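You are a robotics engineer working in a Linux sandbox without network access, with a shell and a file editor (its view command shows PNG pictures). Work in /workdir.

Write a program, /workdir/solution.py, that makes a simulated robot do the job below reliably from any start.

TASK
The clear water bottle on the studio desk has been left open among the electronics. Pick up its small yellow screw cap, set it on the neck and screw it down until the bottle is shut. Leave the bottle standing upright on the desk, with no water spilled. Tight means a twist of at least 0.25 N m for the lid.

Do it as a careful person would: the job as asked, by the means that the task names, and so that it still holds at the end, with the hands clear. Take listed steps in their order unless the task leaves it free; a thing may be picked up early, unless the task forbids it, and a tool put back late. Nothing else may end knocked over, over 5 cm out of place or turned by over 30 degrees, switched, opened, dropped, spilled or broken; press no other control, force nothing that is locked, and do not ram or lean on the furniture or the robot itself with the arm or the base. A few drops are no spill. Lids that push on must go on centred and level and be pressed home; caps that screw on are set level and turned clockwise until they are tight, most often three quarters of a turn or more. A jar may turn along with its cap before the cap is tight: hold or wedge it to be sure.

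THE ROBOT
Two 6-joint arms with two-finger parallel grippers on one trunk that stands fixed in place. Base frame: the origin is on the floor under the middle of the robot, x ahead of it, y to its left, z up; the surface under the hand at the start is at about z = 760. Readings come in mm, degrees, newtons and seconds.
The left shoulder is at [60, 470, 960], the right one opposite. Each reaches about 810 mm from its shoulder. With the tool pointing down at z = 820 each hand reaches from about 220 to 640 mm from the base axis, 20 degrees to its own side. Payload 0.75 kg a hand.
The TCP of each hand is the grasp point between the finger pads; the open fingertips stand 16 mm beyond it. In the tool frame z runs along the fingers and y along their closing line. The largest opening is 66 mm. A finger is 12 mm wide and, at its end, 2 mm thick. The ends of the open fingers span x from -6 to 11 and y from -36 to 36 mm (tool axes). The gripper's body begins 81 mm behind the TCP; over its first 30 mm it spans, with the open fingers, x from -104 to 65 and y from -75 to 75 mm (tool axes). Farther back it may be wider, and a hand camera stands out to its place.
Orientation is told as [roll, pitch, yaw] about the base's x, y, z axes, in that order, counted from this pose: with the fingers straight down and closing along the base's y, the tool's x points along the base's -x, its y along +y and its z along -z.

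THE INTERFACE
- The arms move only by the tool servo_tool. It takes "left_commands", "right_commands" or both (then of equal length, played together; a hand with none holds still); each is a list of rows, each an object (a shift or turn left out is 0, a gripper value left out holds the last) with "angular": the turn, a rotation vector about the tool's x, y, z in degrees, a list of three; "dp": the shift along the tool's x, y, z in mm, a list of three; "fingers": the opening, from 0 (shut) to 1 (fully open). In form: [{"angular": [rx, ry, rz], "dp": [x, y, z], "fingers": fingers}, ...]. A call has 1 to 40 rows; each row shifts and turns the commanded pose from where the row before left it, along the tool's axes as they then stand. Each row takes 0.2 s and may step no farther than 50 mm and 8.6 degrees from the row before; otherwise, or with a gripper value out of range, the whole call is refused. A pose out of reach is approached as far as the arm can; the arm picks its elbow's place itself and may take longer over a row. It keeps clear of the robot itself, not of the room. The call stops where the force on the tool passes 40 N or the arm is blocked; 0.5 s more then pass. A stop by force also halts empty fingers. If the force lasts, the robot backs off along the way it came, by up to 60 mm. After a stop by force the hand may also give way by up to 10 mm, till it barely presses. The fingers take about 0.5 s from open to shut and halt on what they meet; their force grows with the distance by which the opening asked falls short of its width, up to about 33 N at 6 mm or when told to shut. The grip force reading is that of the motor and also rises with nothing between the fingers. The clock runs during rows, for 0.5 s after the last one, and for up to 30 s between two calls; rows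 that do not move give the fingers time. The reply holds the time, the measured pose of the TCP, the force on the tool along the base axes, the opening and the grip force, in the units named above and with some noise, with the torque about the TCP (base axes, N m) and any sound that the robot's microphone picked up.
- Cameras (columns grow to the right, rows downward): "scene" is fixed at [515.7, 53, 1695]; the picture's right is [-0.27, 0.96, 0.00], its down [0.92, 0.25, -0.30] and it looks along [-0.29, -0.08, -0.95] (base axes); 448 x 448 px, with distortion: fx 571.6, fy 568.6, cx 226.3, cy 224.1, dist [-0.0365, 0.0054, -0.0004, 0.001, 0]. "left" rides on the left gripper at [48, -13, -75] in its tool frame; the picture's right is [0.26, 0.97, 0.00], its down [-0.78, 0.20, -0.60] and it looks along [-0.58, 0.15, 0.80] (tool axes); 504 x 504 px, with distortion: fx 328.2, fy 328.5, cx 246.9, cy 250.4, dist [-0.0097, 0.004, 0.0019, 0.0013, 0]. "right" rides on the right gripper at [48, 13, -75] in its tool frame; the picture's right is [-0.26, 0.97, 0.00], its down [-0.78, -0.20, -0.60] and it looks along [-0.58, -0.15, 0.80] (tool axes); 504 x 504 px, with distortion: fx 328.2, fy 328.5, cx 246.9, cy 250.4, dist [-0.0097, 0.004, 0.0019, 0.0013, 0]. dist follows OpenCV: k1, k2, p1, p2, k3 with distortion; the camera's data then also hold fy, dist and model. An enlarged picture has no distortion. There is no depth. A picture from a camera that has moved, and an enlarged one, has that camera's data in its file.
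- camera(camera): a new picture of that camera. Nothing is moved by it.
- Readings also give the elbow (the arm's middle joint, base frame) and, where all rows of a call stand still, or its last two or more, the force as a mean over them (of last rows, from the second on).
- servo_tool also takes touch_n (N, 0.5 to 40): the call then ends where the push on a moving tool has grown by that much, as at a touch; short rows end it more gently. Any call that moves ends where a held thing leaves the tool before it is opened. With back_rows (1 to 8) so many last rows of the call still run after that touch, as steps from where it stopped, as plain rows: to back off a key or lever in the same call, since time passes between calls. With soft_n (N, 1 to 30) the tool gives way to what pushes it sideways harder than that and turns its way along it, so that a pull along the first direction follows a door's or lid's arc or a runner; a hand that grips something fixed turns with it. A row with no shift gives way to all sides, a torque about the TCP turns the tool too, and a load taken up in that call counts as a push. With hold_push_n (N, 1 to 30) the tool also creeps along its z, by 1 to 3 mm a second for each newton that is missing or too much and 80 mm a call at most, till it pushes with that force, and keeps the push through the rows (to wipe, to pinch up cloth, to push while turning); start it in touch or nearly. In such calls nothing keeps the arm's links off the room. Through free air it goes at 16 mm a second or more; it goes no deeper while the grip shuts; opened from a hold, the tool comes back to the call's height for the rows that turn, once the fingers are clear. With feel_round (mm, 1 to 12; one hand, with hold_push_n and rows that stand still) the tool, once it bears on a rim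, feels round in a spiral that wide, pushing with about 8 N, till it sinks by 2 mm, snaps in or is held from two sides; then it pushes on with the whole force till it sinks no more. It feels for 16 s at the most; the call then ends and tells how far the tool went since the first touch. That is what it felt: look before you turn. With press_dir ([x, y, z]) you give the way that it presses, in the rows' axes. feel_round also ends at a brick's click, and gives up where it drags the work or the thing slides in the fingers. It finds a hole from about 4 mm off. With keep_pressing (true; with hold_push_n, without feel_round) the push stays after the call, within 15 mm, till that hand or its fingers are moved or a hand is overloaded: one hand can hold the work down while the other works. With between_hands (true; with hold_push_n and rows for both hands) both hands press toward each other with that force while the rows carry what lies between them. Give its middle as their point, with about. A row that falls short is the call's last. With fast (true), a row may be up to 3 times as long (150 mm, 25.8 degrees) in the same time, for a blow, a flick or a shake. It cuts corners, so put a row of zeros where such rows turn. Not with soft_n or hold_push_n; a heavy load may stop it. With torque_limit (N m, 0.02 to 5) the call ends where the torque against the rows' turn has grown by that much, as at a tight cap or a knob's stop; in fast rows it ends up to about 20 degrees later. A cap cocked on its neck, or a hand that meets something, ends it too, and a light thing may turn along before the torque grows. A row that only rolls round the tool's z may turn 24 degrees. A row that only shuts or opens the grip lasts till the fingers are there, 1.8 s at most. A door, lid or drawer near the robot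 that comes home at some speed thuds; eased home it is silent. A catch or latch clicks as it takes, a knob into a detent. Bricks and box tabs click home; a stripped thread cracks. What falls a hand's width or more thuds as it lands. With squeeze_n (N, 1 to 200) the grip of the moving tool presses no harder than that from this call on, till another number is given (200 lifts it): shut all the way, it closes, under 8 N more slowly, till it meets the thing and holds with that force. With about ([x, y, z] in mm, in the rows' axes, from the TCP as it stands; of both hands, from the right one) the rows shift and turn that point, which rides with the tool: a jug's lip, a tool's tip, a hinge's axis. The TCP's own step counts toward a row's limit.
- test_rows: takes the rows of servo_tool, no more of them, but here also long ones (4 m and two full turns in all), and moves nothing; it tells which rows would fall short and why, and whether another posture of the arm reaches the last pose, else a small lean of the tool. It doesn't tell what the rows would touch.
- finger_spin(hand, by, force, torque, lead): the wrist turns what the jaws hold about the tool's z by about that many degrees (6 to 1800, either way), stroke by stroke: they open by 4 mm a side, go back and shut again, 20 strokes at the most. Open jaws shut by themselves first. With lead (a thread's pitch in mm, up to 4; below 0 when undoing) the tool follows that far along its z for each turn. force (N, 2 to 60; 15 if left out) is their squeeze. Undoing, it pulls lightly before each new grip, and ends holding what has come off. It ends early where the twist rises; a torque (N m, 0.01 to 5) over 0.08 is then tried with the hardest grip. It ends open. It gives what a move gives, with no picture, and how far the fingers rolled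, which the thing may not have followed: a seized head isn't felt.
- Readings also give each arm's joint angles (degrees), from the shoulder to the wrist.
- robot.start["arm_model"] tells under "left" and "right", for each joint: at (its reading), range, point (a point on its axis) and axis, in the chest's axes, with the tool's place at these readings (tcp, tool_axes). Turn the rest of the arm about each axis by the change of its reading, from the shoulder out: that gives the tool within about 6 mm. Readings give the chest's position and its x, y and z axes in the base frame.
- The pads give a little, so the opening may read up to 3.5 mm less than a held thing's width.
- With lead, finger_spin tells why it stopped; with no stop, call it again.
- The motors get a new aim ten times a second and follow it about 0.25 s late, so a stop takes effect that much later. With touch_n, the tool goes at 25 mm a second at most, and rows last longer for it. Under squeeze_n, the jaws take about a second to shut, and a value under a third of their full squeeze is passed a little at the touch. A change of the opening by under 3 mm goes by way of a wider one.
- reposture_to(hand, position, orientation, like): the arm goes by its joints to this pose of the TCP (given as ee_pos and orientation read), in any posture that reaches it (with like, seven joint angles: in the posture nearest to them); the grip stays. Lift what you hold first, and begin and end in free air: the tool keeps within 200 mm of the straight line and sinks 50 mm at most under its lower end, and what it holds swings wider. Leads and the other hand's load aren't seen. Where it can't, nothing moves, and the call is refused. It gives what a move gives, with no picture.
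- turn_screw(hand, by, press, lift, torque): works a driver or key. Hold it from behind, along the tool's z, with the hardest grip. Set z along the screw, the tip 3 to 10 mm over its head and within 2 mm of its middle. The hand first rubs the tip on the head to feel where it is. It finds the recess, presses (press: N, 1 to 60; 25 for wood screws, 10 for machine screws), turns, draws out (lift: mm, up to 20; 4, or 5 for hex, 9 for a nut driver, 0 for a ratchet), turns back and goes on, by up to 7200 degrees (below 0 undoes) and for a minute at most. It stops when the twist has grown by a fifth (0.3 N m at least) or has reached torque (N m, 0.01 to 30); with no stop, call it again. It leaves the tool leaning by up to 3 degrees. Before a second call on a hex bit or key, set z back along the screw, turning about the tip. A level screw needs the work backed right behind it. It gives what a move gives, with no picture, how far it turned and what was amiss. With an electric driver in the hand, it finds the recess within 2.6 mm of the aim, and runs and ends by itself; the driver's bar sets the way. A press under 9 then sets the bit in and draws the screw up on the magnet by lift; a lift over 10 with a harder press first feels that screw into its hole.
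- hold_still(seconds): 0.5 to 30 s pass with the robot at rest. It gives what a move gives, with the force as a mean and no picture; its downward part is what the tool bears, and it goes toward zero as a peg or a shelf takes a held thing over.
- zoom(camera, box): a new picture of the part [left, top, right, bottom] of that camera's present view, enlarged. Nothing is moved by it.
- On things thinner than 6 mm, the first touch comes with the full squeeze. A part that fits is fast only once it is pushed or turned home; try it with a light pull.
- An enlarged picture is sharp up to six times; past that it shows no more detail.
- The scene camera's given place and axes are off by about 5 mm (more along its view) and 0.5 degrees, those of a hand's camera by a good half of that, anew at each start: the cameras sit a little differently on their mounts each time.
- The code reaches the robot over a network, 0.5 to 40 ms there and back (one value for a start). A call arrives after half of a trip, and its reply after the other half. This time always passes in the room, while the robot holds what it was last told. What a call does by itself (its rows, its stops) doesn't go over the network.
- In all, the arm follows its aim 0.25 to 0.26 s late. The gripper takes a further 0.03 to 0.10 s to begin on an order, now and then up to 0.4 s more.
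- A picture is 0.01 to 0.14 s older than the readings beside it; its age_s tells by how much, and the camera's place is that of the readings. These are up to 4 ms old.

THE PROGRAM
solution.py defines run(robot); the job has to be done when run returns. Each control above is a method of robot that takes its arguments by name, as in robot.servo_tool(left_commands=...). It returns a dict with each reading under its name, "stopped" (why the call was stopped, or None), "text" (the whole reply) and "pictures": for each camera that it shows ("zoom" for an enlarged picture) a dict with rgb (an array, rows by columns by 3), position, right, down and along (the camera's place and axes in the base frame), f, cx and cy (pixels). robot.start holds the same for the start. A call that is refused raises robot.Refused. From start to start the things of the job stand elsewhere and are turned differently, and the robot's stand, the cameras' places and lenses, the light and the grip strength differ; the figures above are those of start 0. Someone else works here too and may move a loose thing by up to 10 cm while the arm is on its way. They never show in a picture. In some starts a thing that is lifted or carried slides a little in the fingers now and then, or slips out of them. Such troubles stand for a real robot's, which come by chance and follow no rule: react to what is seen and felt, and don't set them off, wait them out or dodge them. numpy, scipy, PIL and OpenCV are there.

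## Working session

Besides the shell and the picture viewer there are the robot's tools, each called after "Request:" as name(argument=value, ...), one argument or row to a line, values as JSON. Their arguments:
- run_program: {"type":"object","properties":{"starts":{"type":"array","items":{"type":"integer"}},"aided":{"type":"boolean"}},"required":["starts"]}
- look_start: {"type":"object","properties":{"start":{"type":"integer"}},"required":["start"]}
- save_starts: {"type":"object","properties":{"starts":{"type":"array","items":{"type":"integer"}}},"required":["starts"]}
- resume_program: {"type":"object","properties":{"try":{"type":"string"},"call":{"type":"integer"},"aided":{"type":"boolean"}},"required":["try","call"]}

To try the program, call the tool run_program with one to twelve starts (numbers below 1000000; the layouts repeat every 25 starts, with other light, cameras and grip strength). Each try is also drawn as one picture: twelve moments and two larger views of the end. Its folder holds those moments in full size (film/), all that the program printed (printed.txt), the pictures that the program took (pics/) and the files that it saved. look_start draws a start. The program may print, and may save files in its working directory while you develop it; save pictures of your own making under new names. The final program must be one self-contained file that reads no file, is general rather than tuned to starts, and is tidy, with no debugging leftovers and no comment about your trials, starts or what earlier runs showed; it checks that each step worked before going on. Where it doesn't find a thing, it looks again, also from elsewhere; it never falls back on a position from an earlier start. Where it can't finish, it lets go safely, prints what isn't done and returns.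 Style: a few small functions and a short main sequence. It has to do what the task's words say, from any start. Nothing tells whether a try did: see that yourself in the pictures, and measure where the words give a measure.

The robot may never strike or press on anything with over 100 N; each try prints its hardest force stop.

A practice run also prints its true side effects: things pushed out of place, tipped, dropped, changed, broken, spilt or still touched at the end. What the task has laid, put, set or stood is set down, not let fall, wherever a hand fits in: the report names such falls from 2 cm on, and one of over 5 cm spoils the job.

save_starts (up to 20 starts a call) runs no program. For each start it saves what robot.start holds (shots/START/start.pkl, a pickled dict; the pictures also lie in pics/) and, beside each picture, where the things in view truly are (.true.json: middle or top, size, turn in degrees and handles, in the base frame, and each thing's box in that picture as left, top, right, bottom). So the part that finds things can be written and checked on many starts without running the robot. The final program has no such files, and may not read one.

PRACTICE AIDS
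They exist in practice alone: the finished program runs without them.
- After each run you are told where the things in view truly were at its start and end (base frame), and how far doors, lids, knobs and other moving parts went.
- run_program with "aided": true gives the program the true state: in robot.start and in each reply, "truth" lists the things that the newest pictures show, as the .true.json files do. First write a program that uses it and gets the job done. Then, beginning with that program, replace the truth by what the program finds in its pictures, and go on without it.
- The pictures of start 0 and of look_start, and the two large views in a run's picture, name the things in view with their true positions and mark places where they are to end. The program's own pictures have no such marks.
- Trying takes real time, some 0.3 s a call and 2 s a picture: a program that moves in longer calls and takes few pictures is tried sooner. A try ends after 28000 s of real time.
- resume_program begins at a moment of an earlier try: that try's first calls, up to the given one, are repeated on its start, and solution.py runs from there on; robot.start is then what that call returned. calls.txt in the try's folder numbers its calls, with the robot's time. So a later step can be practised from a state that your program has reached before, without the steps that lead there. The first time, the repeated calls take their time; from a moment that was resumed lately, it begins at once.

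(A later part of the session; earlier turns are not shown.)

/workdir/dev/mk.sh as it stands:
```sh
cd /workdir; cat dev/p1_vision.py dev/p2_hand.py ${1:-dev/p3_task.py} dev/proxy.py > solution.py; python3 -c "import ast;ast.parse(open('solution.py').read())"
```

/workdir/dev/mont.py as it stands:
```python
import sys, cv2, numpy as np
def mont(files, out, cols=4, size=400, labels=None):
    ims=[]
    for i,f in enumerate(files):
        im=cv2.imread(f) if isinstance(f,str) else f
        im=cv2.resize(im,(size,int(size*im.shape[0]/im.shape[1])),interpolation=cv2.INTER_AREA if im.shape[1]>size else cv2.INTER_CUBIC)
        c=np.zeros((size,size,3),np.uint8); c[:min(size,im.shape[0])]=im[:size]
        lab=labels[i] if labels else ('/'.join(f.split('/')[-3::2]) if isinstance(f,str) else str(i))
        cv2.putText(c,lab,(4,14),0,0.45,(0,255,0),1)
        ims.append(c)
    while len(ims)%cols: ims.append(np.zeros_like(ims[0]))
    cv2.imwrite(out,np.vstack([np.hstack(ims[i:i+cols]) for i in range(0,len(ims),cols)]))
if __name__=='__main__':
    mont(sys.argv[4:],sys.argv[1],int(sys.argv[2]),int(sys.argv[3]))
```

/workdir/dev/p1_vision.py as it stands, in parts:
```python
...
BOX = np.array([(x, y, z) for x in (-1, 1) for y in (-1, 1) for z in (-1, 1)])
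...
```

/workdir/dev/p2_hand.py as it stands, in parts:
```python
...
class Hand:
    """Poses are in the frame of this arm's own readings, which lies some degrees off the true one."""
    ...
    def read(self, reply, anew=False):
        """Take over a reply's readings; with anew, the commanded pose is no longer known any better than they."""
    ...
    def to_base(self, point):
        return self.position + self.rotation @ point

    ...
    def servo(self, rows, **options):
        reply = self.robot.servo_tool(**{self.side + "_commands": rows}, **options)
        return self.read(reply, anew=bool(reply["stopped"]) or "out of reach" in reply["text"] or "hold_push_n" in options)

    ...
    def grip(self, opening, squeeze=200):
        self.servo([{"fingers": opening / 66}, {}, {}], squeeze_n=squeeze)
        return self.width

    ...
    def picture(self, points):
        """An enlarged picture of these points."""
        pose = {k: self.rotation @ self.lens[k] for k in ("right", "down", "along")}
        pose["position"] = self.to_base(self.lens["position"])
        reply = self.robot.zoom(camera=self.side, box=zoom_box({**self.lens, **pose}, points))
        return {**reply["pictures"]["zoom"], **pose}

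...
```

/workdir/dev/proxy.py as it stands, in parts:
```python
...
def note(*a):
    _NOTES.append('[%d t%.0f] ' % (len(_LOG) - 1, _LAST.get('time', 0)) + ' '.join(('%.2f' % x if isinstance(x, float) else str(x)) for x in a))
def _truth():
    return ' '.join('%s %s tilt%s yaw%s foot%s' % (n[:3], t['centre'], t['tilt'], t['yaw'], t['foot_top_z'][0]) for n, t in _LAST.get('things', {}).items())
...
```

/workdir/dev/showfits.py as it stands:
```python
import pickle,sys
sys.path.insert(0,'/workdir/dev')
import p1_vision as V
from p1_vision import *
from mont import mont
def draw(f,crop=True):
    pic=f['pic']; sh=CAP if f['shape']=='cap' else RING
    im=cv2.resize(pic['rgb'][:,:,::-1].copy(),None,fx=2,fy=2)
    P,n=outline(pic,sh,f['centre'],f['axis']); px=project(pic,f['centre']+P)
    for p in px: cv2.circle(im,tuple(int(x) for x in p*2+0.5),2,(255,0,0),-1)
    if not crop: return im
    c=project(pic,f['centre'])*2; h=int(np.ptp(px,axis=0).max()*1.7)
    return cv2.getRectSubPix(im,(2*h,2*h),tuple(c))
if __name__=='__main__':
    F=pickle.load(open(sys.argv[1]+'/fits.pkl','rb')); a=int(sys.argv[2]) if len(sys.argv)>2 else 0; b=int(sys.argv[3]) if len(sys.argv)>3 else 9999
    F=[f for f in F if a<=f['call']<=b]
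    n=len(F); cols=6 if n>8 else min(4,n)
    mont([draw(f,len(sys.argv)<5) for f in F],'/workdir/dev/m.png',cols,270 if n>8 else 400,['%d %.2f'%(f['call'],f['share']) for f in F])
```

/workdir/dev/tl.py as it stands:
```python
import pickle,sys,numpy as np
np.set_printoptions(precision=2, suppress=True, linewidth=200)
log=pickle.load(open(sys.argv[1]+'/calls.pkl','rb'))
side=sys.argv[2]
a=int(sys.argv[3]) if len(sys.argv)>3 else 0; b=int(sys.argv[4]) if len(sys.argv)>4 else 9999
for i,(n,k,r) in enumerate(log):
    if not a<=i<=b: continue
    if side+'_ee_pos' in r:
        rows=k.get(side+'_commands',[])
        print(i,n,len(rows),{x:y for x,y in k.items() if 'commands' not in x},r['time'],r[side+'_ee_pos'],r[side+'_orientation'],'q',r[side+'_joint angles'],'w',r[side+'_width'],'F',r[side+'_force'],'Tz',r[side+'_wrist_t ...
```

```bash
cd /workdir; cut -c1-230 runs/009_start7/notes.txt | sed -n '3,200p'; python3 dev/showfits.py runs/009_start7 90 200
```

```text
[10 t9] found [450.3  18.1 954.1] [ 493.7 -186.5  767.1] work [ 450.3 -141.7  953. ]
[13 t16]   fit take_bottle bottle [447.9  31.4 936.5] tilt [0. 0.] share 0.77 view 48 | wat [448.0, 29.0, 866.0] tilt0 yaw30.0 foot760.0 lid [490.0, -170.0, 766.0] tilt0 yaw-90.0 foot760.0
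[15 t17]   fit take_bottle bottle [442.3  23.8 932. ] tilt [-3.8 -5.6] share 0.99 view 61 | wat [448.0, 29.0, 866.0] tilt0 yaw30.0 foot760.0 lid [490.0, -170.0, 766.0] tilt0 yaw-90.0 foot760.0
[17 t19]   fit take_bottle bottle [441.4  19.4 940.6] tilt [-4.7 -5.6] share 0.97 view 57 | wat [448.0, 29.0, 866.0] tilt0 yaw30.0 foot760.0 lid [490.0, -170.0, 766.0] tilt0 yaw-90.0 foot760.0
[19 t22]   settle left True 1 err [ 0.5 -0.4 -0.3] [-0.3  0.4  0. ] at [443.1  21.6 915.3] q [  36.    38.3  100.6  -54.8  -57.6 -153.5]
[20 t22]   fit grip_bottle bottle [437.1  15.  942.7] tilt [-4.7 -5.6] share 0.78 view 76 | wat [448.0, 29.0, 866.0] tilt0 yaw30.0 foot760.0 lid [490.0, -170.0, 766.0] tilt0 yaw-90.0 foot760.0
[20 t22] low view [28.3  4.1  3.1]
[21 t22]   settle left True 1 err [ 1.5  0.8 -0. ] [0.5 0.2 0.4] at [440.   17.7 916.5] q [  36.5   38.6  100.4  -54.2  -58.2 -153.5]
[22 t22]   fit grip_bottle bottle [437.2  15.2 943.2] tilt [-4.7 -5.6] share 0.82 view 75 | wat [448.0, 29.0, 866.0] tilt0 yaw30.0 foot760.0 lid [490.0, -170.0, 766.0] tilt0 yaw-90.0 foot760.0
[22 t22] low view [27.   0.5  0.1]
[23 t24]   grip left (0,) {} 35.50 force 32.80
[24 t24]   fit neck_in_hand bottle [438.3  11.8 942.1] tilt [-4.7 -4.9] share 0.81 view 74 | wat [449.0, 29.0, 867.0] tilt0 yaw29.0 foot760.0 lid [490.0, -170.0, 766.0] tilt0 yaw-90.0 foot760.0
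[24 t24] gripped [25.5  0.3  3.3]
[27 t27]   fit pick_cap cap [ 487.2 -174.2  757.3] tilt [0. 0.] share 0.77 view 39 | wat [449.0, 29.0, 867.0] tilt0 yaw29.0 foot760.0 lid [490.0, -170.0, 766.0] tilt0 yaw-90.0 foot760.0
[29 t30]   settle right True 1 err [ 1.1  0.5 -1.4] [-0.  -0.1  0.1] at [ 487.7 -273.1  805.9] q [ 24.7  35.   88.5   0.   56.6 -65.3]
[30 t30]   fit pick_cap cap [ 487.7 -169.3  760.5] tilt [0.5 1.7] share 0.89 view 54 | wat [449.0, 29.0, 867.0] tilt0 yaw29.0 foot760.0 lid [490.0, -170.0, 766.0] tilt0 yaw-90.0 foot760.0
[31 t31]   settle right True 0 err [-1.6 -0.8  1.3] [-0.7 -0.2 -0.2] at [ 487.3 -169.5  806.8] q [ 35.3  44.8  69.7  -0.5  66.7 -54.7]
[32 t31]   fit pick_cap cap [ 490.7 -170.1  766.6] tilt [0.5 1.7] share 0.97 view 25 | wat [449.0, 28.0, 867.0] tilt0 yaw29.0 foot760.0 lid [490.0, -170.0, 766.0] tilt0 yaw-90.0 foot760.0
[34 t33]   settle right True 1 err [0.5 1.  0.6] [-0.2  0.5  0.2] at [ 491.9 -168.9  792.2] q [ 35.3  46.8  69.   -1.3  65.2 -54. ]
[35 t33]   fit pick_cap cap [ 491.4 -169.8  766.4] tilt [0.5 1.7] share 0.96 view 27 | wat [449.0, 28.0, 867.0] tilt0 yaw29.0 foot760.0 lid [490.0, -170.0, 766.0] tilt0 yaw-90.0 foot760.0
[39 t36]   settle right True 3 err [-0.   0.1  0.5] [-0.   0.2  0.2] at [ 491.6 -169.4  779.9] q [ 35.3  48.1  69.   -1.3  64.2 -54. ]
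[40 t36]   fit pick_cap cap [ 491.1 -169.4  766.5] tilt [0.5 1.7] share 0.96 view 30 | wat [449.0, 28.0, 867.0] tilt0 yaw29.0 foot760.0 lid [490.0, -170.0, 766.0] tilt0 yaw-90.0 foot760.0
[40 t36] before grip [-0.4  0.5 13.4]
[41 t38]   grip right (0,) {} 30.20 force 33.30
[43 t39]   fit pick_cap cap [ 485.  -174.4  772.3] tilt [2.1 3. ] share 0.81 view 30 | wat [449.0, 28.0, 867.0] tilt0 yaw29.0 foot760.0 lid [484.0, -174.0, 772.0] tilt2 yaw-90.0 foot765.0
[43 t39] in hand [-0.1  0.1 13.3]
[47 t44]   settle left True 3 err [ 1.6 -1.5 -1. ] [-0.2 -0.4  0.5] at [438.9  16.1 937.2] q [  36.6   35.7  100.4  -56.   -56.5 -150. ]
[48 t44]   fit neck_in_hand bottle [436.7  13.  960.7] tilt [-4.3 -5.1] share 0.77 view 72 | wat [447.0, 25.0, 886.0] tilt2 yaw28.0 foot778.0 lid [447.0, -319.0, 784.0] tilt1 yaw-90.0 foot777.0
[48 t44] lifted 34.60 [23.8  0.5  0.9] wat [447.0, 25.0, 886.0] tilt2 yaw28.0 foot778.0 lid [447.0, -319.0, 784.0] tilt1 yaw-90.0 foot777.0
[49 t45] carry [  0.1 -15.5  31.1] [  38.3   35.7   98.3  -54.3  -54.6 -150.4] 34.60 [-3.7, 4.7, -8.5] wat [449.0, 10.0, 897.0] tilt3 yaw29.0 foot789.0 lid [447.0, -319.0, 784.0] tilt1 yaw-90.0 foot777.0
[50 t46] carry [  0.1 -41.9  36.1] [  40.8   37.8   93.5  -53.   -52.3 -149.9] 34.60 [-12.0, 11.0, 2.0] wat [450.0, -17.0, 902.0] tilt4 yaw29.0 foot793.0 lid [447.0, -319.0, 784.0] tilt1 yaw-90.0 foot777.0
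[51 t48] carry [ -0.1 -58.5  21.4] [  42.4   40.7   90.2  -52.7  -50.  -148.7] 34.60 [-10.9, 12.4, 2.5] wat [448.0, -33.0, 887.0] tilt3 yaw28.0 foot779.0 lid [447.0, -319.0, 784.0] tilt1 yaw-90.0 foot777.0
[52 t49] carry [ -1.  -80.4  22.5] [  44.5   42.6   86.   -51.9  -47.1 -147.7] 34.60 [-10.9, 12.8, 1.9] wat [447.0, -55.0, 888.0] tilt2 yaw28.0 foot780.0 lid [447.0, -319.0, 784.0] tilt1 yaw-90.0 foot777.0
[53 t50] carry [  0.6 -98.8  20.6] [  45.7   45.1   81.1  -53.   -45.1 -144.8] 34.60 [-13.2, 13.4, 1.4] wat [447.0, -73.0, 886.0] tilt2 yaw28.0 foot777.0 lid [447.0, -319.0, 784.0] tilt1 yaw-90.0 foot777.0
[54 t51] carry [   1.2 -120.1   21.3] [  47.3   47.7   75.8  -53.1  -42.6 -143.7] 34.60 [-12.5, 16.2, 1.1] wat [448.0, -94.0, 886.0] tilt2 yaw28.0 foot778.0 lid [447.0, -319.0, 784.0] tilt1 yaw-91.0 foot778.0
[55 t52] carry [   0.8 -139.2   22. ] [  48.8   50.2   70.7  -53.8  -40.  -141.6] 34.60 [-13.0, 16.6, 0.7] wat [447.0, -114.0, 887.0] tilt3 yaw28.0 foot778.0 lid [447.0, -319.0, 785.0] tilt1 yaw-91.0 foot778.0
[56 t53] carry [   0.6 -160.3   20.8] [  50.3   53.4   64.4  -55.3  -37.  -138.8] 34.60 [-13.8, 19.0, 2.1] wat [446.0, -135.0, 885.0] tilt2 yaw27.0 foot777.0 lid [447.0, -319.0, 785.0] tilt1 yaw-91.0 foot778.0
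[58 t58]   fit neck_in_hand bottle [ 438.1 -148.5  943.5] tilt [-4.9 -4.2] share 0.77 view 73 | wat [447.0, -135.0, 867.0] tilt2 yaw28.0 foot759.0 lid [447.0, -319.0, 785.0] tilt1 yaw-91.0 foot779.0
[58 t58] down [   0.2 -162.1    2.9] 34.80 [-11.0, 13.1, 6.4] [23.9  0.5  1.8] wat [447.0, -135.0, 867.0] tilt2 yaw28.0 foot759.0 lid [447.0, -319.0, 785.0] tilt1 yaw-91.0 foot779.0
[59 t59]   grip left (66,) {} 65.60 force 0.00
[60 t59]   fit neck_in_hand bottle [ 436.3 -150.7  943.9] tilt [-5.  -4.3] share 0.75 view 74 | wat [446.0, -138.0, 866.0] tilt0 yaw28.0 foot760.0 lid [447.0, -319.0, 786.0] tilt1 yaw-91.0 foot779.0
[60 t59] open [   0.1 -161.6    2.2] 65.60 [25.3  2.5  4. ] wat [446.0, -138.0, 866.0] tilt0 yaw28.0 foot760.0 lid [447.0, -319.0, 786.0] tilt1 yaw-91.0 foot779.0
[62 t61]   settle left True 2 err [ 0.2 -0.1 -0.4] [ 0.2 -0.2  0.4] at [ 438.3 -148.6  918.8] q [  50.8   55.9   62.8  -54.6  -36.9 -139.6]
[63 t61]   fit grip_bottle bottle [ 436.9 -151.1  944.2] tilt [-4.7 -5.6] share 0.82 view 74 | wat [446.0, -138.0, 866.0] tilt0 yaw28.0 foot760.0 lid [447.0, -319.0, 786.0] tilt1 yaw-91.0 foot779.0
[63 t61] low view [25.6 -0.6  0.1]
[64 t62]   grip left (0,) {} 35.20 force 32.70
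[65 t62]   fit neck_in_hand bottle [ 434.5 -153.2  943.9] tilt [-4.9 -5.7] share 0.51 view 73 | wat [444.0, -139.0, 867.0] tilt1 yaw27.0 foot760.0 lid [448.0, -319.0, 786.0] tilt1 yaw-91.0 foot779.0
[65 t62] gripped None
[68 t66]   fit held_cap cap [ 447.2 -253.1 1011.7] tilt [0.2 1.5] share 0.81 view 30 | wat [445.0, -139.0, 867.0] tilt1 yaw27.0 foot760.0 lid [446.0, -251.0, 1012.0] tilt1 yaw-89.0 foot1005.0
[69 t66]   fit hover bottle [ 445.1 -141.9  952.1] tilt [0.5 1.7] share 1.00 view 48 | wat [445.0, -139.0, 867.0] tilt1 yaw27.0 foot760.0 lid [446.0, -250.0, 1012.0] tilt1 yaw-89.0 foot1005.0
[86 t80]   settle right False 16 err [ 0.3  0.9 -3.1] [0.4 0.1 0.1] at [ 446.4 -130.1 1004.7] q [ 41.8  35.5  47.9  -1.3  98.4 -48.3]
[87 t80]   fit held_cap cap [ 446.1 -130.5  991.4] tilt [0.4 2.1] share 0.83 view 30 | wat [445.0, -139.0, 867.0] tilt0 yaw27.0 foot760.0 lid [444.0, -128.0, 991.0] tilt1 yaw-89.0 foot984.0
[88 t80]   fit hover bottle [ 447.2 -142.4  957.8] tilt [0.5 1.7] share 0.88 view 18 | wat [445.0, -139.0, 867.0] tilt0 yaw27.0 foot760.0 lid [444.0, -129.0, 991.0] tilt1 yaw-89.0 foot984.0
[88 t80] hover [-0.1  0.2 13.3] [10.6 -1.2 47.4]
[105 t93]   settle right False 16 err [0.2 0.1 1.2] [-0.3  0.3  0.1] at [ 447.7 -132.8 1004.7] q [ 41.4  34.5  49.5  -0.9  97.1 -48.7]
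[106 t93]   fit held_cap cap [ 447.5 -133.   991.4] tilt [0.2 1.4] share 0.82 view 30 | wat [445.0, -139.0, 867.0] tilt0 yaw27.0 foot760.0 lid [445.0, -131.0, 991.0] tilt0 yaw-89.0 foot984.0
[107 t93]   fit hover bottle [ 448.  -142.5  957.2] tilt [0.5 1.7] share 0.87 view 19 | wat [445.0, -139.0, 867.0] tilt0 yaw27.0 foot760.0 lid [445.0, -131.0, 991.0] tilt0 yaw-89.0 foot984.0
[107 t93] hover [-0.1  0.2 13.3] [ 8.5 -0.5 47.7]
[116 t100]   settle right True 8 err [ 0.4 -0.2 -0.9] [0.1 0.  0.2] at [ 448.2 -140.8 1002.3] q [ 40.7  33.5  51.7  -1.   96.3 -49.2]
[117 t100]   fit held_cap cap [ 447.9 -141.1  988.9] tilt [0.5 1.8] share 0.81 view 30 | wat [445.0, -139.0, 867.0] tilt0 yaw27.0 foot760.0 lid [446.0, -139.0, 989.0] tilt1 yaw-89.0 foot982.0
[118 t100]   fit hover bottle [ 447.8 -142.   956.8] tilt [0.5 1.7] share 0.93 view 23 | wat [445.0, -139.0, 867.0] tilt0 yaw27.0 foot760.0 lid [446.0, -139.0, 989.0] tilt1 yaw-89.0 foot982.0
[118 t100] hover [-0.1  0.2 13.4] [-0.2 -0.1 45.5]
[121 t102]   settle right True 2 err [-0.3  0.5  0.4] [ 0.1  0.1 -0.2] at [ 448.7 -141.  1001.2] q [ 40.7  33.5  52.   -1.2  96.  -49.6]
[122 t102]   fit held_cap cap [ 448.4 -141.3  987.9] tilt [0.4 1.8] share 0.81 view 30 | wat [445.0, -139.0, 867.0] tilt0 yaw27.0 foot760.0 lid [447.0, -139.0, 987.0] tilt0 yaw-89.0 foot981.0
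[123 t102]   fit hover bottle [ 447.7 -141.4  956.1] tilt [0.5 1.7] share 0.92 view 23 | wat [445.0, -139.0, 867.0] tilt0 yaw27.0 foot760.0 lid [447.0, -139.0, 987.0] tilt0 yaw-89.0 foot981.0
[123 t102] hover [-0.1  0.2 13.3] [-1.   0.7 45.1]
```

View /workdir/dev/m.png

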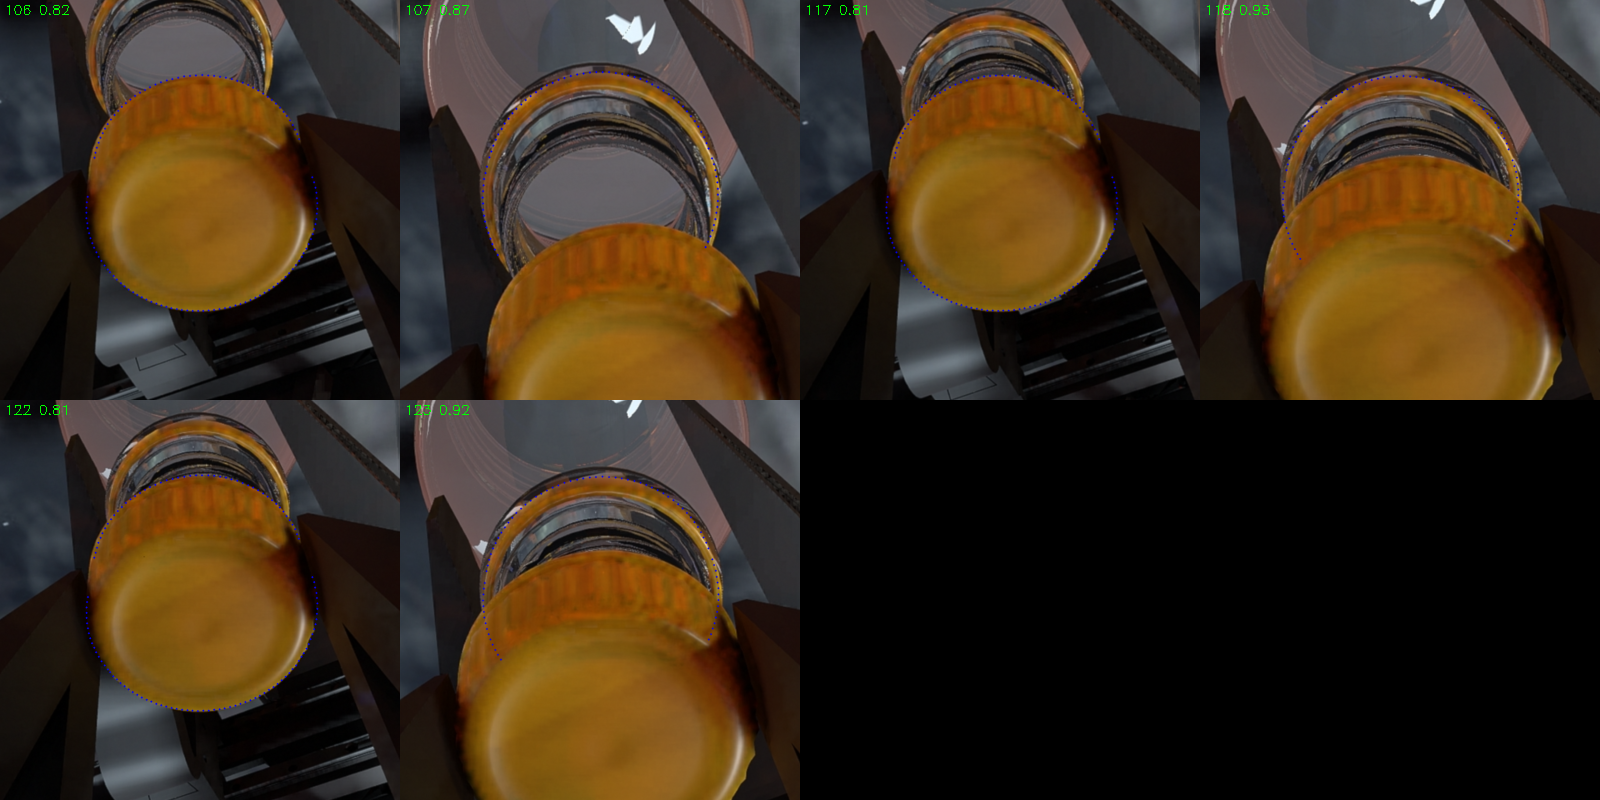

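```bash
cd /workdir; tail -5 runs/009_start7/calls.txt | cut -c1-200; ls runs/009_start7; cat > dev/resume_head.py <<'E'

def resumed(robot, folder):
    import pickle
    log = pickle.load(open('/workdir/runs/%s/calls.pkl' % folder, 'rb'))
    now = robot.start
    robot.start = log[0][2]
    left, right = Hand(robot, 'left'), Hand(robot, 'right')
    r = robot.hold_still(seconds=0.5)
    left.read(r, True); right.read(r, True)
    return left, right

def state(right, tag):
    r = [l for l in _LOG if 'time' in l[2]][-1][2]
    note(tag, right.position, 'j6', right.joints[5], 'w', right.width, 'F', r['right_force'], 'T', r['right_wrist_torque'], 'TL', r['left_wrist_torque'], _truth())

def both(left, right, tag):
    left.read(left.robot.hold_still(seconds=0.5))
    pic = left.picture(left.to_base([33, 0, 0]) + BOX * 22); cv2.imwrite('L_%s.png' % tag, pic['rgb'][:, :, ::-1])
    pic = right.picture(right.to_base([0, 0, 22]) + BOX * 22); cv2.imwrite('R_%s.png' % tag, pic['rgb'][:, :, ::-1])
    state(right, tag)
E
cat > dev/x1.py <<'E'
def run(robot):
    left, right = resumed(robot, '009_start7')
    both(left, right, '0')
    right.servo([{}] * 15, hold_push_n=4)
    both(left, right, '1')
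    for i in range(3):
        right.servo([{'angular': [0, 0, 10]}] * 6, hold_push_n=4, torque_limit=0.3)
        both(left, right, '2%d' % i)
    r = robot.finger_spin(hand='right', by=720, force=20, torque=0.4, lead=3); right.read(r, True)
    both(left, right, '3')
E
cat dev/p3_task.py dev/resume_head.py dev/x1.py > /tmp/t.py; sh dev/mk.sh /tmp/t.py
```

```text
119 101.0 s servo_tool
120 101.7 s servo_tool
121 102.4 s servo_tool
122 102.4 s zoom
123 102.6 s zoom
calls.pkl
calls.txt
film
film.png
fits.pkl
notes.txt
pics
printed.txt
solution.py
```

Request:
resume_program(
  try="009_start7",
  call=121,
  aided=true,
)

```text
start 7: the program ran to its end; ended at 154 s after 24 calls; force stops 0; side effects: water is still touched; picture: runs/010_start7/film.png
truly, at the start (base frame, mm): water bottle middle [448.0, 29.0, 866.0], turned 30.0 degrees; lid middle [490.0, -170.0, 766.0], turned -90.0 degrees
truly, at the end (base frame, mm): water bottle middle [445.0, -136.0, 867.0], turned 28.0 degrees; lid middle [445.0, -136.0, 972.0], turned 91.0 degrees; space bar middle [735.0, -24.0, 767.0], slid to -0.0 (shut 0.0, open 1.0); full-stop key middle [754.0, -82.0, 767.0], slid to -0.0 (shut 0.0, open 1.0); comma key middle [753.0, -64.0, 767.0], slid to -0.0 (shut 0.0, open 1.0); letter m key middle [753.0, -46.0, 767.0], slid to -0.0 (shut 0.0, open 1.0); letter n key middle [753.0, -28.0, 767.0], slid to -0.0 (shut 0.0, open 1.0); semicolon key middle [772.0, -91.0, 768.0], slid to -0.0 (shut 0.0, open 1.0); letter l key middle [772.0, -73.0, 768.0], slid to -0.0 (shut 0.0, open 1.0); letter b key middle [753.0, -10.0, 767.0], slid to -0.0 (shut 0.0, open 1.0); letter k key middle [771.0, -55.0, 768.0], slid to -0.0 (shut 0.0, open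 1.0); letter v key middle [752.0, 9.0, 767.0], slid to -0.0 (shut 0.0, open 1.0); letter j key middle [771.0, -37.0, 768.0], slid to -0.0 (shut 0.0, open 1.0); alt key middle [733.0, 51.0, 767.0], slid to -0.0 (shut 0.0, open 1.0); letter h key middle [771.0, -19.0, 768.0], slid to -0.0 (shut 0.0, open 1.0); computer keyboard middle [781.0, -91.0, 765.0], turned -89.0 degrees
truly, parts that move: keypad enter key slides from 0 (shut) to 1 (open) mm: -0 at the start, -0 to -0 on the way, -0 at the end; keypad full-stop key slides from 0 (shut) to 1 (open) mm: -0 at the start, -0 to -0 on the way, -0 at the end; keypad zero key slides from 0 (shut) to 1 (open) mm: -0 at the start, -0 to -0 on the way, -0 at the end; keypad tab key slides from 0 (shut) to 1 (open) mm: -0 at the start, -0 to -0 on the way, -0 at the end; keypad three key slides from 0 (shut) to 1 (open) mm: -0 at the start, -0 to -0 on the way, -0 at the end; right arrow key slides from 0 (shut) to 1 (open) mm: -0 at the start, -0 to -0 on the way, -0 at the end; keypad two key slides from 0 (shut) to 1 (open) mm: -0 at the start, -0 to -0 on the way, -0 at the end; control key slides from 0 (shut) to 1 (open) mm: -0 at the start, -0 to -0 on the way, -0 at the end
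```

```bash
cd /workdir; cut -c1-330 runs/010_start7/notes.txt; python3 dev/mont.py dev/m.png 6 270 runs/010_start7/L_*.png runs/010_start7/R_*.png;  python3 dev/tl.py runs/010_start7 right | cut -c1-200
```

```text
[4 t106] 0 [ 448.7 -142.1  997.8] j6 -49.50 w 30.20 F [4.0, 2.7, 4.9] T [-0.09, 0.08, 0.03] TL [0.02, 0.02, -0.06] wat [445.0, -136.0, 867.0] tilt1 yaw28.0 foot760.0 lid [446.0, -139.0, 985.0] tilt1 yaw-89.0 foot979.0
[8 t110] 1 [ 448.8 -141.8  991.7] j6 -49.50 w 30.20 F [-1.8, -2.5, 4.3] T [0.07, -0.08, 0.01] TL [0.03, -0.09, 0.04] wat [445.0, -136.0, 867.0] tilt0 yaw28.0 foot760.0 lid [447.0, -139.0, 979.0] tilt1 yaw-89.0 foot973.0
[12 t113] 20 [ 447.  -139.8  989.3] j6 10.10 w 30.20 F [-3.1, -1.0, 2.4] T [0.15, -0.05, 0.02] TL [0.02, 0.01, 0.04] wat [445.0, -136.0, 867.0] tilt0 yaw28.0 foot760.0 lid [445.0, -137.0, 977.0] tilt1 yaw-148.0 foot970.0
[16 t116] 21 [ 446.2 -138.8  985. ] j6 70.10 w 30.20 F [-12.7, -8.7, -2.3] T [0.5, -0.45, 0.08] TL [-0.04, -0.05, 0.0] wat [445.0, -136.0, 867.0] tilt0 yaw28.0 foot760.0 lid [445.0, -137.0, 973.0] tilt0 yaw152.0 foot966.0
[20 t119] 22 [ 446.8 -138.3  984.3] j6 129.80 w 30.20 F [-12.5, -8.1, -1.7] T [0.33, -0.98, 0.11] TL [-0.07, -0.11, -0.05] wat [445.0, -136.0, 867.0] tilt0 yaw28.0 foot760.0 lid [445.0, -137.0, 972.0] tilt1 yaw92.0 foot965.0
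[21 t153]    TEXT finger_spin ['stopped: the force on the tool changed by as much as was asked; the commanded pose is now the measured one', 'fingers rolled: 1.0', 'strokes: 1']
[24 t154] 3 [ 448.4 -138.6 1037.7] j6 174.30 w 65.40 F [9.3, 7.7, 7.0] T [-0.18, 0.28, 0.03] TL [0.07, 0.04, 0.0] wat [445.0, -136.0, 867.0] tilt0 yaw28.0 foot760.0 lid [445.0, -136.0, 972.0] tilt0 yaw91.0 foot965.0
0 start 0 {} 102.8 [448.2, -141.3, 998.4] [0.7, 1.7, 90.0] q [40.6, 33.5, 0.0, 52.5, -0.9, 95.7, -49.5] w 30.2 F [6.8, 6.4, 5.9] Tz -0.02  []
1 hold_still 0 {'seconds': 0.5} 104.5 [448.7, -142.1, 997.8] [0.6, 2.0, 90.0] q [40.6, 33.5, 0.0, 52.5, -1.2, 95.7, -49.5] w 30.2 F [3.8, 4.2, 3.3] Tz 0.01  []
2 hold_still 0 {'seconds': 0.5} 105.5 [448.6, -142.1, 997.6] [0.6, 2.0, 90.0] q [40.6, 33.6, 0.0, 52.6, -1.2, 95.7, -49.5] w 30.2 F [4.0, 2.7, 4.9] Tz 0.03  []
5 servo_tool 15 {'hold_push_n': 4} 109.1 [448.8, -141.8, 991.7] [0.0, 1.5, 90.0] q [40.6, 32.8, 0.0, 55.1, -1.1, 93.2, -49.5] w 30.2 F [-2.5, -3.2, 4.1] Tz 0.0  []
6 hold_still 0 {'seconds': 0.5} 110.2 [448.8, -141.7, 991.6] [0.0, 1.5, 90.0] q [40.6, 32.8, 0.0, 55.1, -1.1, 93.2, -49.5] w 30.2 F [-1.8, -2.5, 4.3] Tz 0.01  []
9 servo_tool 6 {'hold_push_n': 4, 'torque_limit': 0.3} 112.0 [447.0, -139.8, 989.3] [-1.1, 0.9, 30.7] q [40.9, 32.8, 0.0, 55.4, -1.0, 92.9, 10.1] w 30.2 F [-2.9, -0.7, 1.6] Tz -0.04  []
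10 hold_still 0 {'seconds': 0.5} 113.0 [446.9, -139.8, 989.0] [-1.2, 1.0, 30.6] q [40.9, 32.8, 0.0, 55.5, -1.0, 92.9, 10.2] w 30.2 F [-3.1, -1.0, 2.4] Tz 0.02  []
13 servo_tool 6 {'hold_push_n': 4, 'torque_limit': 0.3} 114.8 [446.2, -138.8, 985.0] [-1.0, -0.5, -29.2] q [40.9, 32.6, 0.0, 56.7, -0.8, 91.6, 70.1] w 30.2 F [-13.7, -10.4, -3.3] Tz 0.07  []
14 hold_still 0 {'seconds': 0.5} 115.8 [446.2, -138.8, 985.0] [-1.1, -0.5, -29.4] q [40.9, 32.6, 0.0, 56.6, -0.8, 91.6, 70.3] w 30.2 F [-12.7, -8.7, -2.3] Tz 0.08  []
17 servo_tool 6 {'hold_push_n': 4, 'torque_limit': 0.3} 117.7 [446.8, -138.3, 984.3] [0.3, -1.0, -88.9] q [41.0, 32.4, 0.0, 57.1, -0.9, 90.9, 129.8] w 30.2 F [-10.5, -7.3, -2.3] Tz 0.07  []
18 hold_still 0 {'seconds': 0.5} 118.8 [446.8, -138.3, 984.2] [0.2, -1.0, -89.1] q [41.0, 32.5, 0.0, 56.9, -0.9, 91.1, 130.0] w 30.2 F [-12.5, -8.1, -1.7] Tz 0.11  []
21 finger_spin 0 {'hand': 'right', 'by': 720, 'force': 20, 'torque': 0.4, 'lead': 3} 152.7 [448.4, -138.6, 1037.7] [1.1, -1.2, -133.7] q [40.9, 35.3, 0.0, 41.9, -1.3, 103.9, 174.3] w 65.4 F [10.1, 8.5
22 hold_still 0 {'seconds': 0.5} 153.7 [448.3, -138.7, 1037.5] [1.1, -1.3, -133.7] q [40.9, 35.3, 0.0, 41.9, -1.3, 103.9, 174.3] w 65.4 F [9.3, 7.7, 7.0] Tz 0.03  []
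```

View /workdir/dev/m.png

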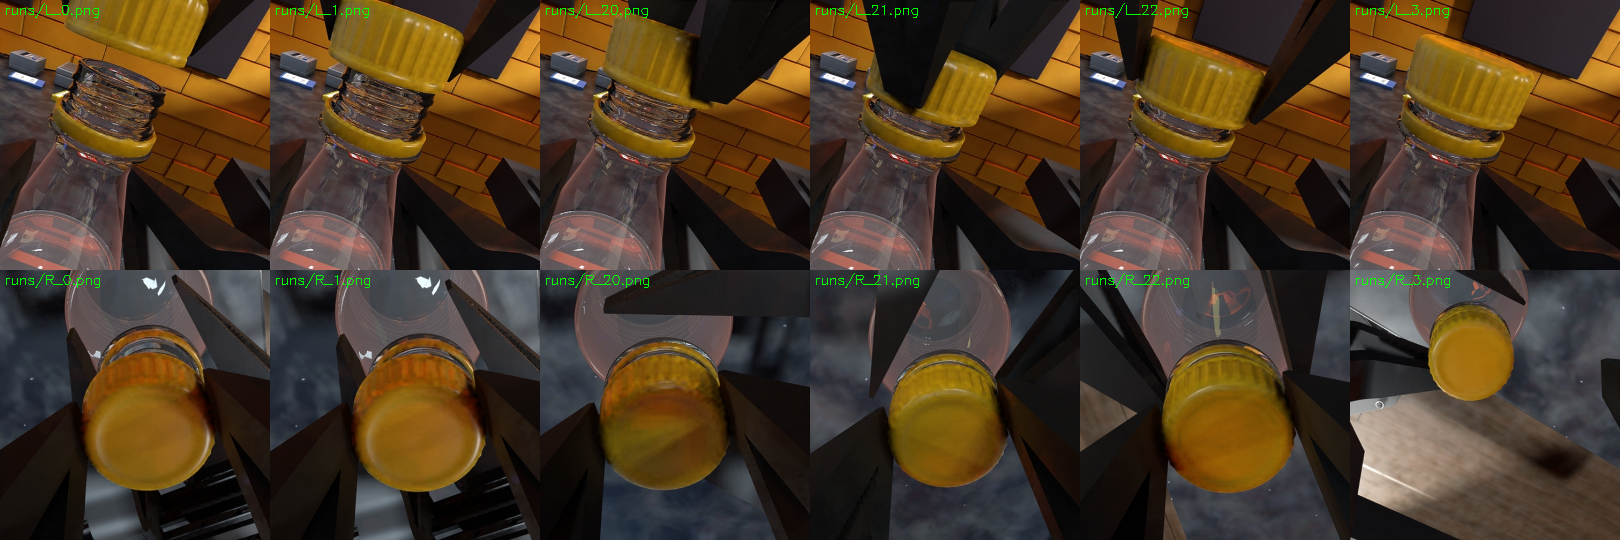

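```bash
cd /workdir; cat > dev/x1.py <<'E'
def run(robot):
    left, right = resumed(robot, '009_start7')
    right.servo([{}] * 15, hold_push_n=4)
    right.servo([{'angular': [0, 0, 10]}] * 21, hold_push_n=4, torque_limit=0.3)
    both(left, right, '1')
    right.grip(46)
    right.servo([{'angular': [0, 0, -20]}] * 16)
    both(left, right, '2')
    right.grip(0)
    both(left, right, '3')
    for i in range(30):
        r = right.servo([{'angular': [0, 0, 5]}] * 2 + [{}] * 2, hold_push_n=3)
        if i % 2 or abs(r['right_wrist_torque'][2]) > 0.2: robot.camera(camera='right')
        state(right, 'turn')
        if abs(r['right_wrist_torque'][2]) > 0.9: break
    both(left, right, '4')
E
cat dev/p3_task.py dev/resume_head.py dev/x1.py > /tmp/t.py; sh dev/mk.sh /tmp/t.py
```

```text
(no output)
```

Request:
resume_program(
  try="009_start7",
  call=121,
  aided=true,
)

```text
start 7: the program ran to its end; ended at 164 s after 69 calls; force stops 0; side effects: water is still touched; water/cap is still touched; picture: runs/011_start7/film.png
truly, at the start (base frame, mm): water bottle middle [448.0, 29.0, 866.0], turned 30.0 degrees; lid middle [490.0, -170.0, 766.0], turned -90.0 degrees
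truly, at the end (base frame, mm): water bottle middle [443.0, -137.0, 867.0], turned 9.0 degrees; lid middle [442.0, -142.0, 971.0], turned -88.0 degrees; space bar middle [735.0, -24.0, 767.0], slid to -0.0 (shut 0.0, open 1.0); computer keyboard middle [781.0, -91.0, 765.0], turned -89.0 degrees
truly, parts that move: second alt key slides from 0 (shut) to 1 (open) mm: -0 at the start, -0 to -0 on the way, -0 at the end; space bar slides from 0 (shut) to 1 (open) mm: -0 at the start, -0 to -0 on the way, -0 at the end; full-stop key slides from 0 (shut) to 1 (open) mm: -0 at the start, -0 to -0 on the way, -0 at the end; comma key slides from 0 (shut) to 1 (open) mm: -0 at the start, -0 to -0 on the way, -0 at the end; letter m key slides from 0 (shut) to 1 (open) mm: -0 at the start, -0 to -0 on the way, -0 at the end; letter n key slides from 0 (shut) to 1 (open) mm: -0 at the start, -0 to -0 on the way, -0 at the end; letter b key slides from 0 (shut) to 1 (open) mm: -0 at the start, -0 to -0 on the way, -0 at the end; letter k key slides from 0 (shut) to 1 (open) mm: -0 at the start, -0 to -0 on the way, -0 at the end
```

```bash
cd /workdir; cut -c1-330 runs/011_start7/notes.txt; python3 dev/mont.py dev/m.png 4 300 runs/011_start7/L_*.png runs/011_start7/R_*.png
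```

```text
[6 t114] 1 [ 447.8 -138.3  983.8] j6 159.90 w 30.20 F [11.5, 13.7, 18.1] T [-0.51, 0.04, 0.05] TL [-0.03, -0.02, 0.0] wat [445.0, -136.0, 867.0] tilt0 yaw28.0 foot760.0 lid [445.0, -137.0, 972.0] tilt1 yaw62.0 foot965.0
[7 t116]   grip right (46,) {} 46.10 force 0.10
[11 t121] 2 [ 448.1 -142.3  974.9] j6 -159.20 w 46.10 F [-10.9, -9.9, -2.8] T [0.29, -0.18, 0.0] TL [-0.09, 0.01, 0.01] wat [445.0, -136.0, 867.0] tilt0 yaw28.0 foot760.0 lid [445.0, -137.0, 972.0] tilt0 yaw62.0 foot965.0
[12 t122]   grip right (0,) {} 30.10 force 32.90
[15 t123] 3 [ 445.4 -139.4  974.8] j6 -159.30 w 30.10 F [-10.3, -7.1, -0.4] T [0.34, -0.2, -0.03] TL [-0.12, -0.11, -0.01] wat [445.0, -136.0, 867.0] tilt1 yaw28.0 foot760.0 lid [444.0, -137.0, 972.0] tilt1 yaw63.0 foot965.0
[16 t124] turn [ 445.9 -139.   974.5] j6 -149.90 w 30.10 F [-13.4, -10.0, -0.2] T [0.37, -0.33, 0.1] TL [0.07, 0.01, 0.02] wat [445.0, -136.0, 867.0] tilt0 yaw28.0 foot760.0 lid [445.0, -137.0, 971.0] tilt0 yaw54.0 foot965.0
[18 t126] turn [ 446.2 -138.5  974.2] j6 -139.70 w 30.10 F [3.8, 6.5, 12.3] T [-0.09, 0.32, 0.06] TL [0.02, -0.01, -0.07] wat [445.0, -136.0, 867.0] tilt0 yaw28.0 foot760.0 lid [445.0, -136.0, 971.0] tilt0 yaw44.0 foot965.0
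[19 t127] turn [ 446.  -138.5  974.2] j6 -129.90 w 30.10 F [5.3, 8.3, 14.2] T [-0.14, 0.33, 0.06] TL [-0.18, 0.02, -0.21] wat [445.0, -136.0, 867.0] tilt0 yaw28.0 foot760.0 lid [445.0, -137.0, 971.0] tilt0 yaw34.0 foot965.0
[21 t128] turn [ 446.1 -138.4  974.2] j6 -119.90 w 30.10 F [-6.3, -3.2, 3.9] T [0.16, -0.13, 0.12] TL [-0.12, 0.02, -0.09] wat [445.0, -136.0, 867.0] tilt0 yaw28.0 foot760.0 lid [445.0, -137.0, 971.0] tilt0 yaw24.0 foot965.0
[22 t130] turn [ 446.4 -137.7  973.9] j6 -109.80 w 30.10 F [8.2, 10.0, 15.2] T [-0.1, 0.22, 0.05] TL [0.04, 0.05, -0.03] wat [445.0, -136.0, 867.0] tilt0 yaw28.0 foot760.0 lid [445.0, -136.0, 971.0] tilt0 yaw14.0 foot964.0
[24 t131] turn [ 446.1 -137.9  973.9] j6 -99.80 w 30.10 F [-6.2, -2.7, 1.1] T [0.42, -0.36, 0.06] TL [0.0, 0.02, -0.02] wat [445.0, -136.0, 867.0] tilt0 yaw28.0 foot760.0 lid [445.0, -137.0, 971.0] tilt0 yaw4.0 foot964.0
[25 t132] turn [ 446.3 -137.6  973.6] j6 -89.80 w 30.10 F [10.9, 13.0, 20.3] T [-0.35, 0.45, 0.07] TL [-0.07, -0.01, -0.04] wat [445.0, -136.0, 867.0] tilt0 yaw28.0 foot760.0 lid [445.0, -136.0, 971.0] tilt0 yaw-6.0 foot964.0
[27 t134] turn [ 446.  -137.9  973.7] j6 -79.80 w 30.10 F [-5.5, -2.1, 5.1] T [0.2, -0.1, 0.06] TL [-0.15, -0.07, -0.11] wat [445.0, -136.0, 867.0] tilt0 yaw28.0 foot760.0 lid [445.0, -137.0, 971.0] tilt0 yaw-16.0 foot964.0
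[28 t135] turn [ 446.4 -137.6  973.5] j6 -69.70 w 30.10 F [-6.7, -1.4, 2.2] T [0.39, -0.45, 0.07] TL [0.07, 0.0, 0.04] wat [445.0, -136.0, 867.0] tilt0 yaw28.0 foot760.0 lid [445.0, -137.0, 971.0] tilt0 yaw-26.0 foot964.0
[30 t137] turn [ 446.9 -137.5  973.2] j6 -59.70 w 30.00 F [-0.4, 2.7, 8.5] T [0.24, -0.16, 0.05] TL [0.08, 0.02, -0.04] wat [445.0, -136.0, 867.0] tilt0 yaw28.0 foot760.0 lid [445.0, -136.0, 970.0] tilt0 yaw-36.0 foot964.0
[31 t138] turn [ 447.2 -137.3  973. ] j6 -49.90 w 30.00 F [11.6, 12.7, 21.0] T [-0.29, 0.37, 0.1] TL [-0.1, 0.03, -0.08] wat [445.0, -136.0, 867.0] tilt0 yaw28.0 foot760.0 lid [445.0, -136.0, 970.0] tilt0 yaw-45.0 foot964.0
[33 t139] turn [ 446.1 -138.7  973. ] j6 -40.80 w 30.00 F [-8.7, -5.2, 0.8] T [0.14, -0.49, 0.34] TL [-0.07, -0.03, -0.29] wat [444.0, -136.0, 867.0] tilt0 yaw28.0 foot760.0 lid [444.0, -137.0, 970.0] tilt0 yaw-54.0 foot964.0
[35 t141] turn [ 446.9 -137.9  972.5] j6 -30.60 w 29.60 F [10.4, 11.1, 18.3] T [-0.13, 0.41, 0.33] TL [-0.05, 0.02, -0.33] wat [445.0, -136.0, 867.0] tilt0 yaw28.0 foot760.0 lid [445.0, -136.0, 970.0] tilt0 yaw-60.0 foot964.0
[37 t142] turn [ 446.1 -139.1  972.3] j6 -21.70 w 29.50 F [7.9, 8.6, 10.2] T [-0.2, 0.3, 0.55] TL [-0.03, 0.02, -0.37] wat [444.0, -136.0, 867.0] tilt0 yaw27.0 foot760.0 lid [444.0, -137.0, 970.0] tilt0 yaw-65.0 foot964.0
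[39 t143] turn [ 446.  -139.1  972.2] j6 -12.20 w 29.60 F [7.0, 7.5, 12.1] T [-0.14, 0.4, 0.69] TL [-0.16, -0.02, -0.61] wat [445.0, -136.0, 867.0] tilt0 yaw26.0 foot760.0 lid [444.0, -136.0, 970.0] tilt0 yaw-72.0 foot963.0
[41 t145] turn [ 445.4 -139.6  971.9] j6 -1.10 w 29.90 F [1.1, 2.6, 8.3] T [0.09, -0.05, 0.36] TL [-0.15, -0.03, -0.45] wat [445.0, -136.0, 867.0] tilt0 yaw24.0 foot760.0 lid [445.0, -136.0, 970.0] tilt0 yaw-74.0 foot963.0
[43 t146] turn [ 444.9 -139.5  972.1] j6 8.10 w 29.60 F [0.4, 1.7, 10.6] T [0.26, 0.14, 0.61] TL [-0.09, 0.07, -0.49] wat [446.0, -136.0, 867.0] tilt1 yaw24.0 foot760.0 lid [447.0, -135.0, 970.0] tilt1 yaw-74.0 foot963.0
[45 t147] turn [ 444.3 -138.4  972.3] j6 18.20 w 28.80 F [8.6, 9.9, 17.3] T [-0.15, 0.49, 0.61] TL [-0.19, 0.03, -0.54] wat [446.0, -134.0, 867.0] tilt1 yaw21.0 foot760.0 lid [449.0, -133.0, 970.0] tilt1 yaw-77.0 foot963.0
[47 t149] turn [ 442.7 -137.5  972.6] j6 29.20 w 27.50 F [-11.7, -7.1, 0.2] T [0.3, -0.24, 0.36] TL [-0.38, -0.02, -0.55] wat [446.0, -134.0, 867.0] tilt1 yaw16.0 foot760.0 lid [449.0, -134.0, 970.0] tilt1 yaw-82.0 foot964.0
[49 t150] turn [ 442.7 -136.6  972.5] j6 38.60 w 27.00 F [7.6, 10.6, 19.0] T [-0.3, 0.45, 0.46] TL [-0.18, 0.03, -0.57] wat [447.0, -133.0, 867.0] tilt2 yaw13.0 foot759.0 lid [451.0, -134.0, 971.0] tilt2 yaw-85.0 foot963.0
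[51 t152] turn [ 440.7 -135.1  973. ] j6 49.50 w 25.80 F [-16.1, -8.9, 0.1] T [0.31, -0.24, 0.3] TL [-0.19, -0.14, -0.55] wat [448.0, -133.0, 867.0] tilt2 yaw9.0 foot759.0 lid [451.0, -135.0, 971.0] tilt2 yaw-89.0 foot963.0
[53 t153] turn [ 440.  -132.5  972.9] j6 59.00 w 23.80 F [-6.4, 2.5, 8.3] T [0.21, -0.24, 0.36] TL [-0.1, -0.05, -0.37] wat [448.0, -133.0, 867.0] tilt2 yaw9.0 foot759.0 lid [451.0, -135.0, 971.0] tilt2 yaw-89.0 foot963.0
[55 t154] turn [ 437.9 -129.5  972.9] j6 69.40 w 20.80 F [2.4, 11.3, 15.1] T [-0.23, 0.11, 0.24] TL [-0.28, -0.13, -0.51] wat [448.0, -134.0, 867.0] tilt2 yaw9.0 foot759.0 lid [451.0, -136.0, 971.0] tilt2 yaw-89.0 foot963.0
[57 t156] turn [ 435.6 -127.1  973.5] j6 79.80 w 17.20 F [-5.4, 8.1, 9.3] T [-0.12, -0.02, 0.16] TL [-0.33, -0.09, -0.35] wat [447.0, -134.0, 867.0] tilt2 yaw9.0 foot759.0 lid [449.0, -137.0, 971.0] tilt2 yaw-88.0 foot963.0
[58 t157] turn [ 432.6 -122.8  973.9] j6 90.30 w 0.10 F [-6.0, 10.2, 8.4] T [-0.05, 0.11, 0.06] TL [0.06, -0.13, 0.0] wat [446.0, -135.0, 867.0] tilt2 yaw10.0 foot760.0 lid [447.0, -139.0, 971.0] tilt2 yaw-88.0 foot963.0
[59 t158]    TEXT servo_tool ['stopped in row 1 (right hand): the held thing left the tool; the commanded pose is now the measured one']
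[60 t158] turn [ 432.7 -122.9  974. ] j6 90.60 w 0.10 F [2.6, 1.8, 0.9] T [-0.01, 0.11, -0.04] TL [0.35, 0.04, 0.21] wat [446.0, -135.0, 867.0] tilt2 yaw10.0 foot760.0 lid [447.0, -139.0, 971.0] tilt2 yaw-88.0 foot963.0
[61 t159] turn [ 432.1 -121.   970.5] j6 100.10 w 0.10 F [8.7, 9.5, 7.8] T [-0.32, 0.16, 0.06] TL [0.27, 0.0, 0.1] wat [446.0, -135.0, 867.0] tilt2 yaw10.0 foot760.0 lid [447.0, -139.0, 971.0] tilt2 yaw-88.0 foot963.0
[63 t160] turn [ 430.9 -118.7  967.9] j6 110.20 w 0.10 F [10.8, 13.4, 8.3] T [-0.37, 0.07, 0.08] TL [0.21, -0.06, 0.12] wat [445.0, -136.0, 867.0] tilt2 yaw10.0 foot760.0 lid [446.0, -139.0, 971.0] tilt2 yaw-88.0 foot964.0
[64 t162] turn [ 430.4 -117.2  966.5] j6 120.00 w 0.10 F [12.3, 14.8, 9.5] T [-0.21, 0.22, 0.13] TL [-0.07, -0.19, 0.0] wat [444.0, -136.0, 867.0] tilt2 yaw10.0 foot759.0 lid [444.0, -140.0, 971.0] tilt2 yaw-88.0 foot964.0
[66 t163] turn [ 429.6 -116.   966.4] j6 129.90 w 0.10 F [8.3, 11.6, 9.6] T [-0.23, 0.28, 0.1] TL [-0.26, -0.13, -0.1] wat [443.0, -137.0, 867.0] tilt3 yaw9.0 foot759.0 lid [442.0, -142.0, 971.0] tilt3 yaw-88.0 foot963.0
[69 t164] 4 [ 429.6 -116.   966.4] j6 129.90 w 0.10 F [6.9, 10.8, 9.2] T [-0.2, 0.29, 0.06] TL [-0.19, -0.12, -0.09] wat [443.0, -137.0, 867.0] tilt3 yaw9.0 foot759.0 lid [442.0, -142.0, 971.0] tilt3 yaw-88.0 foot963.0
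```

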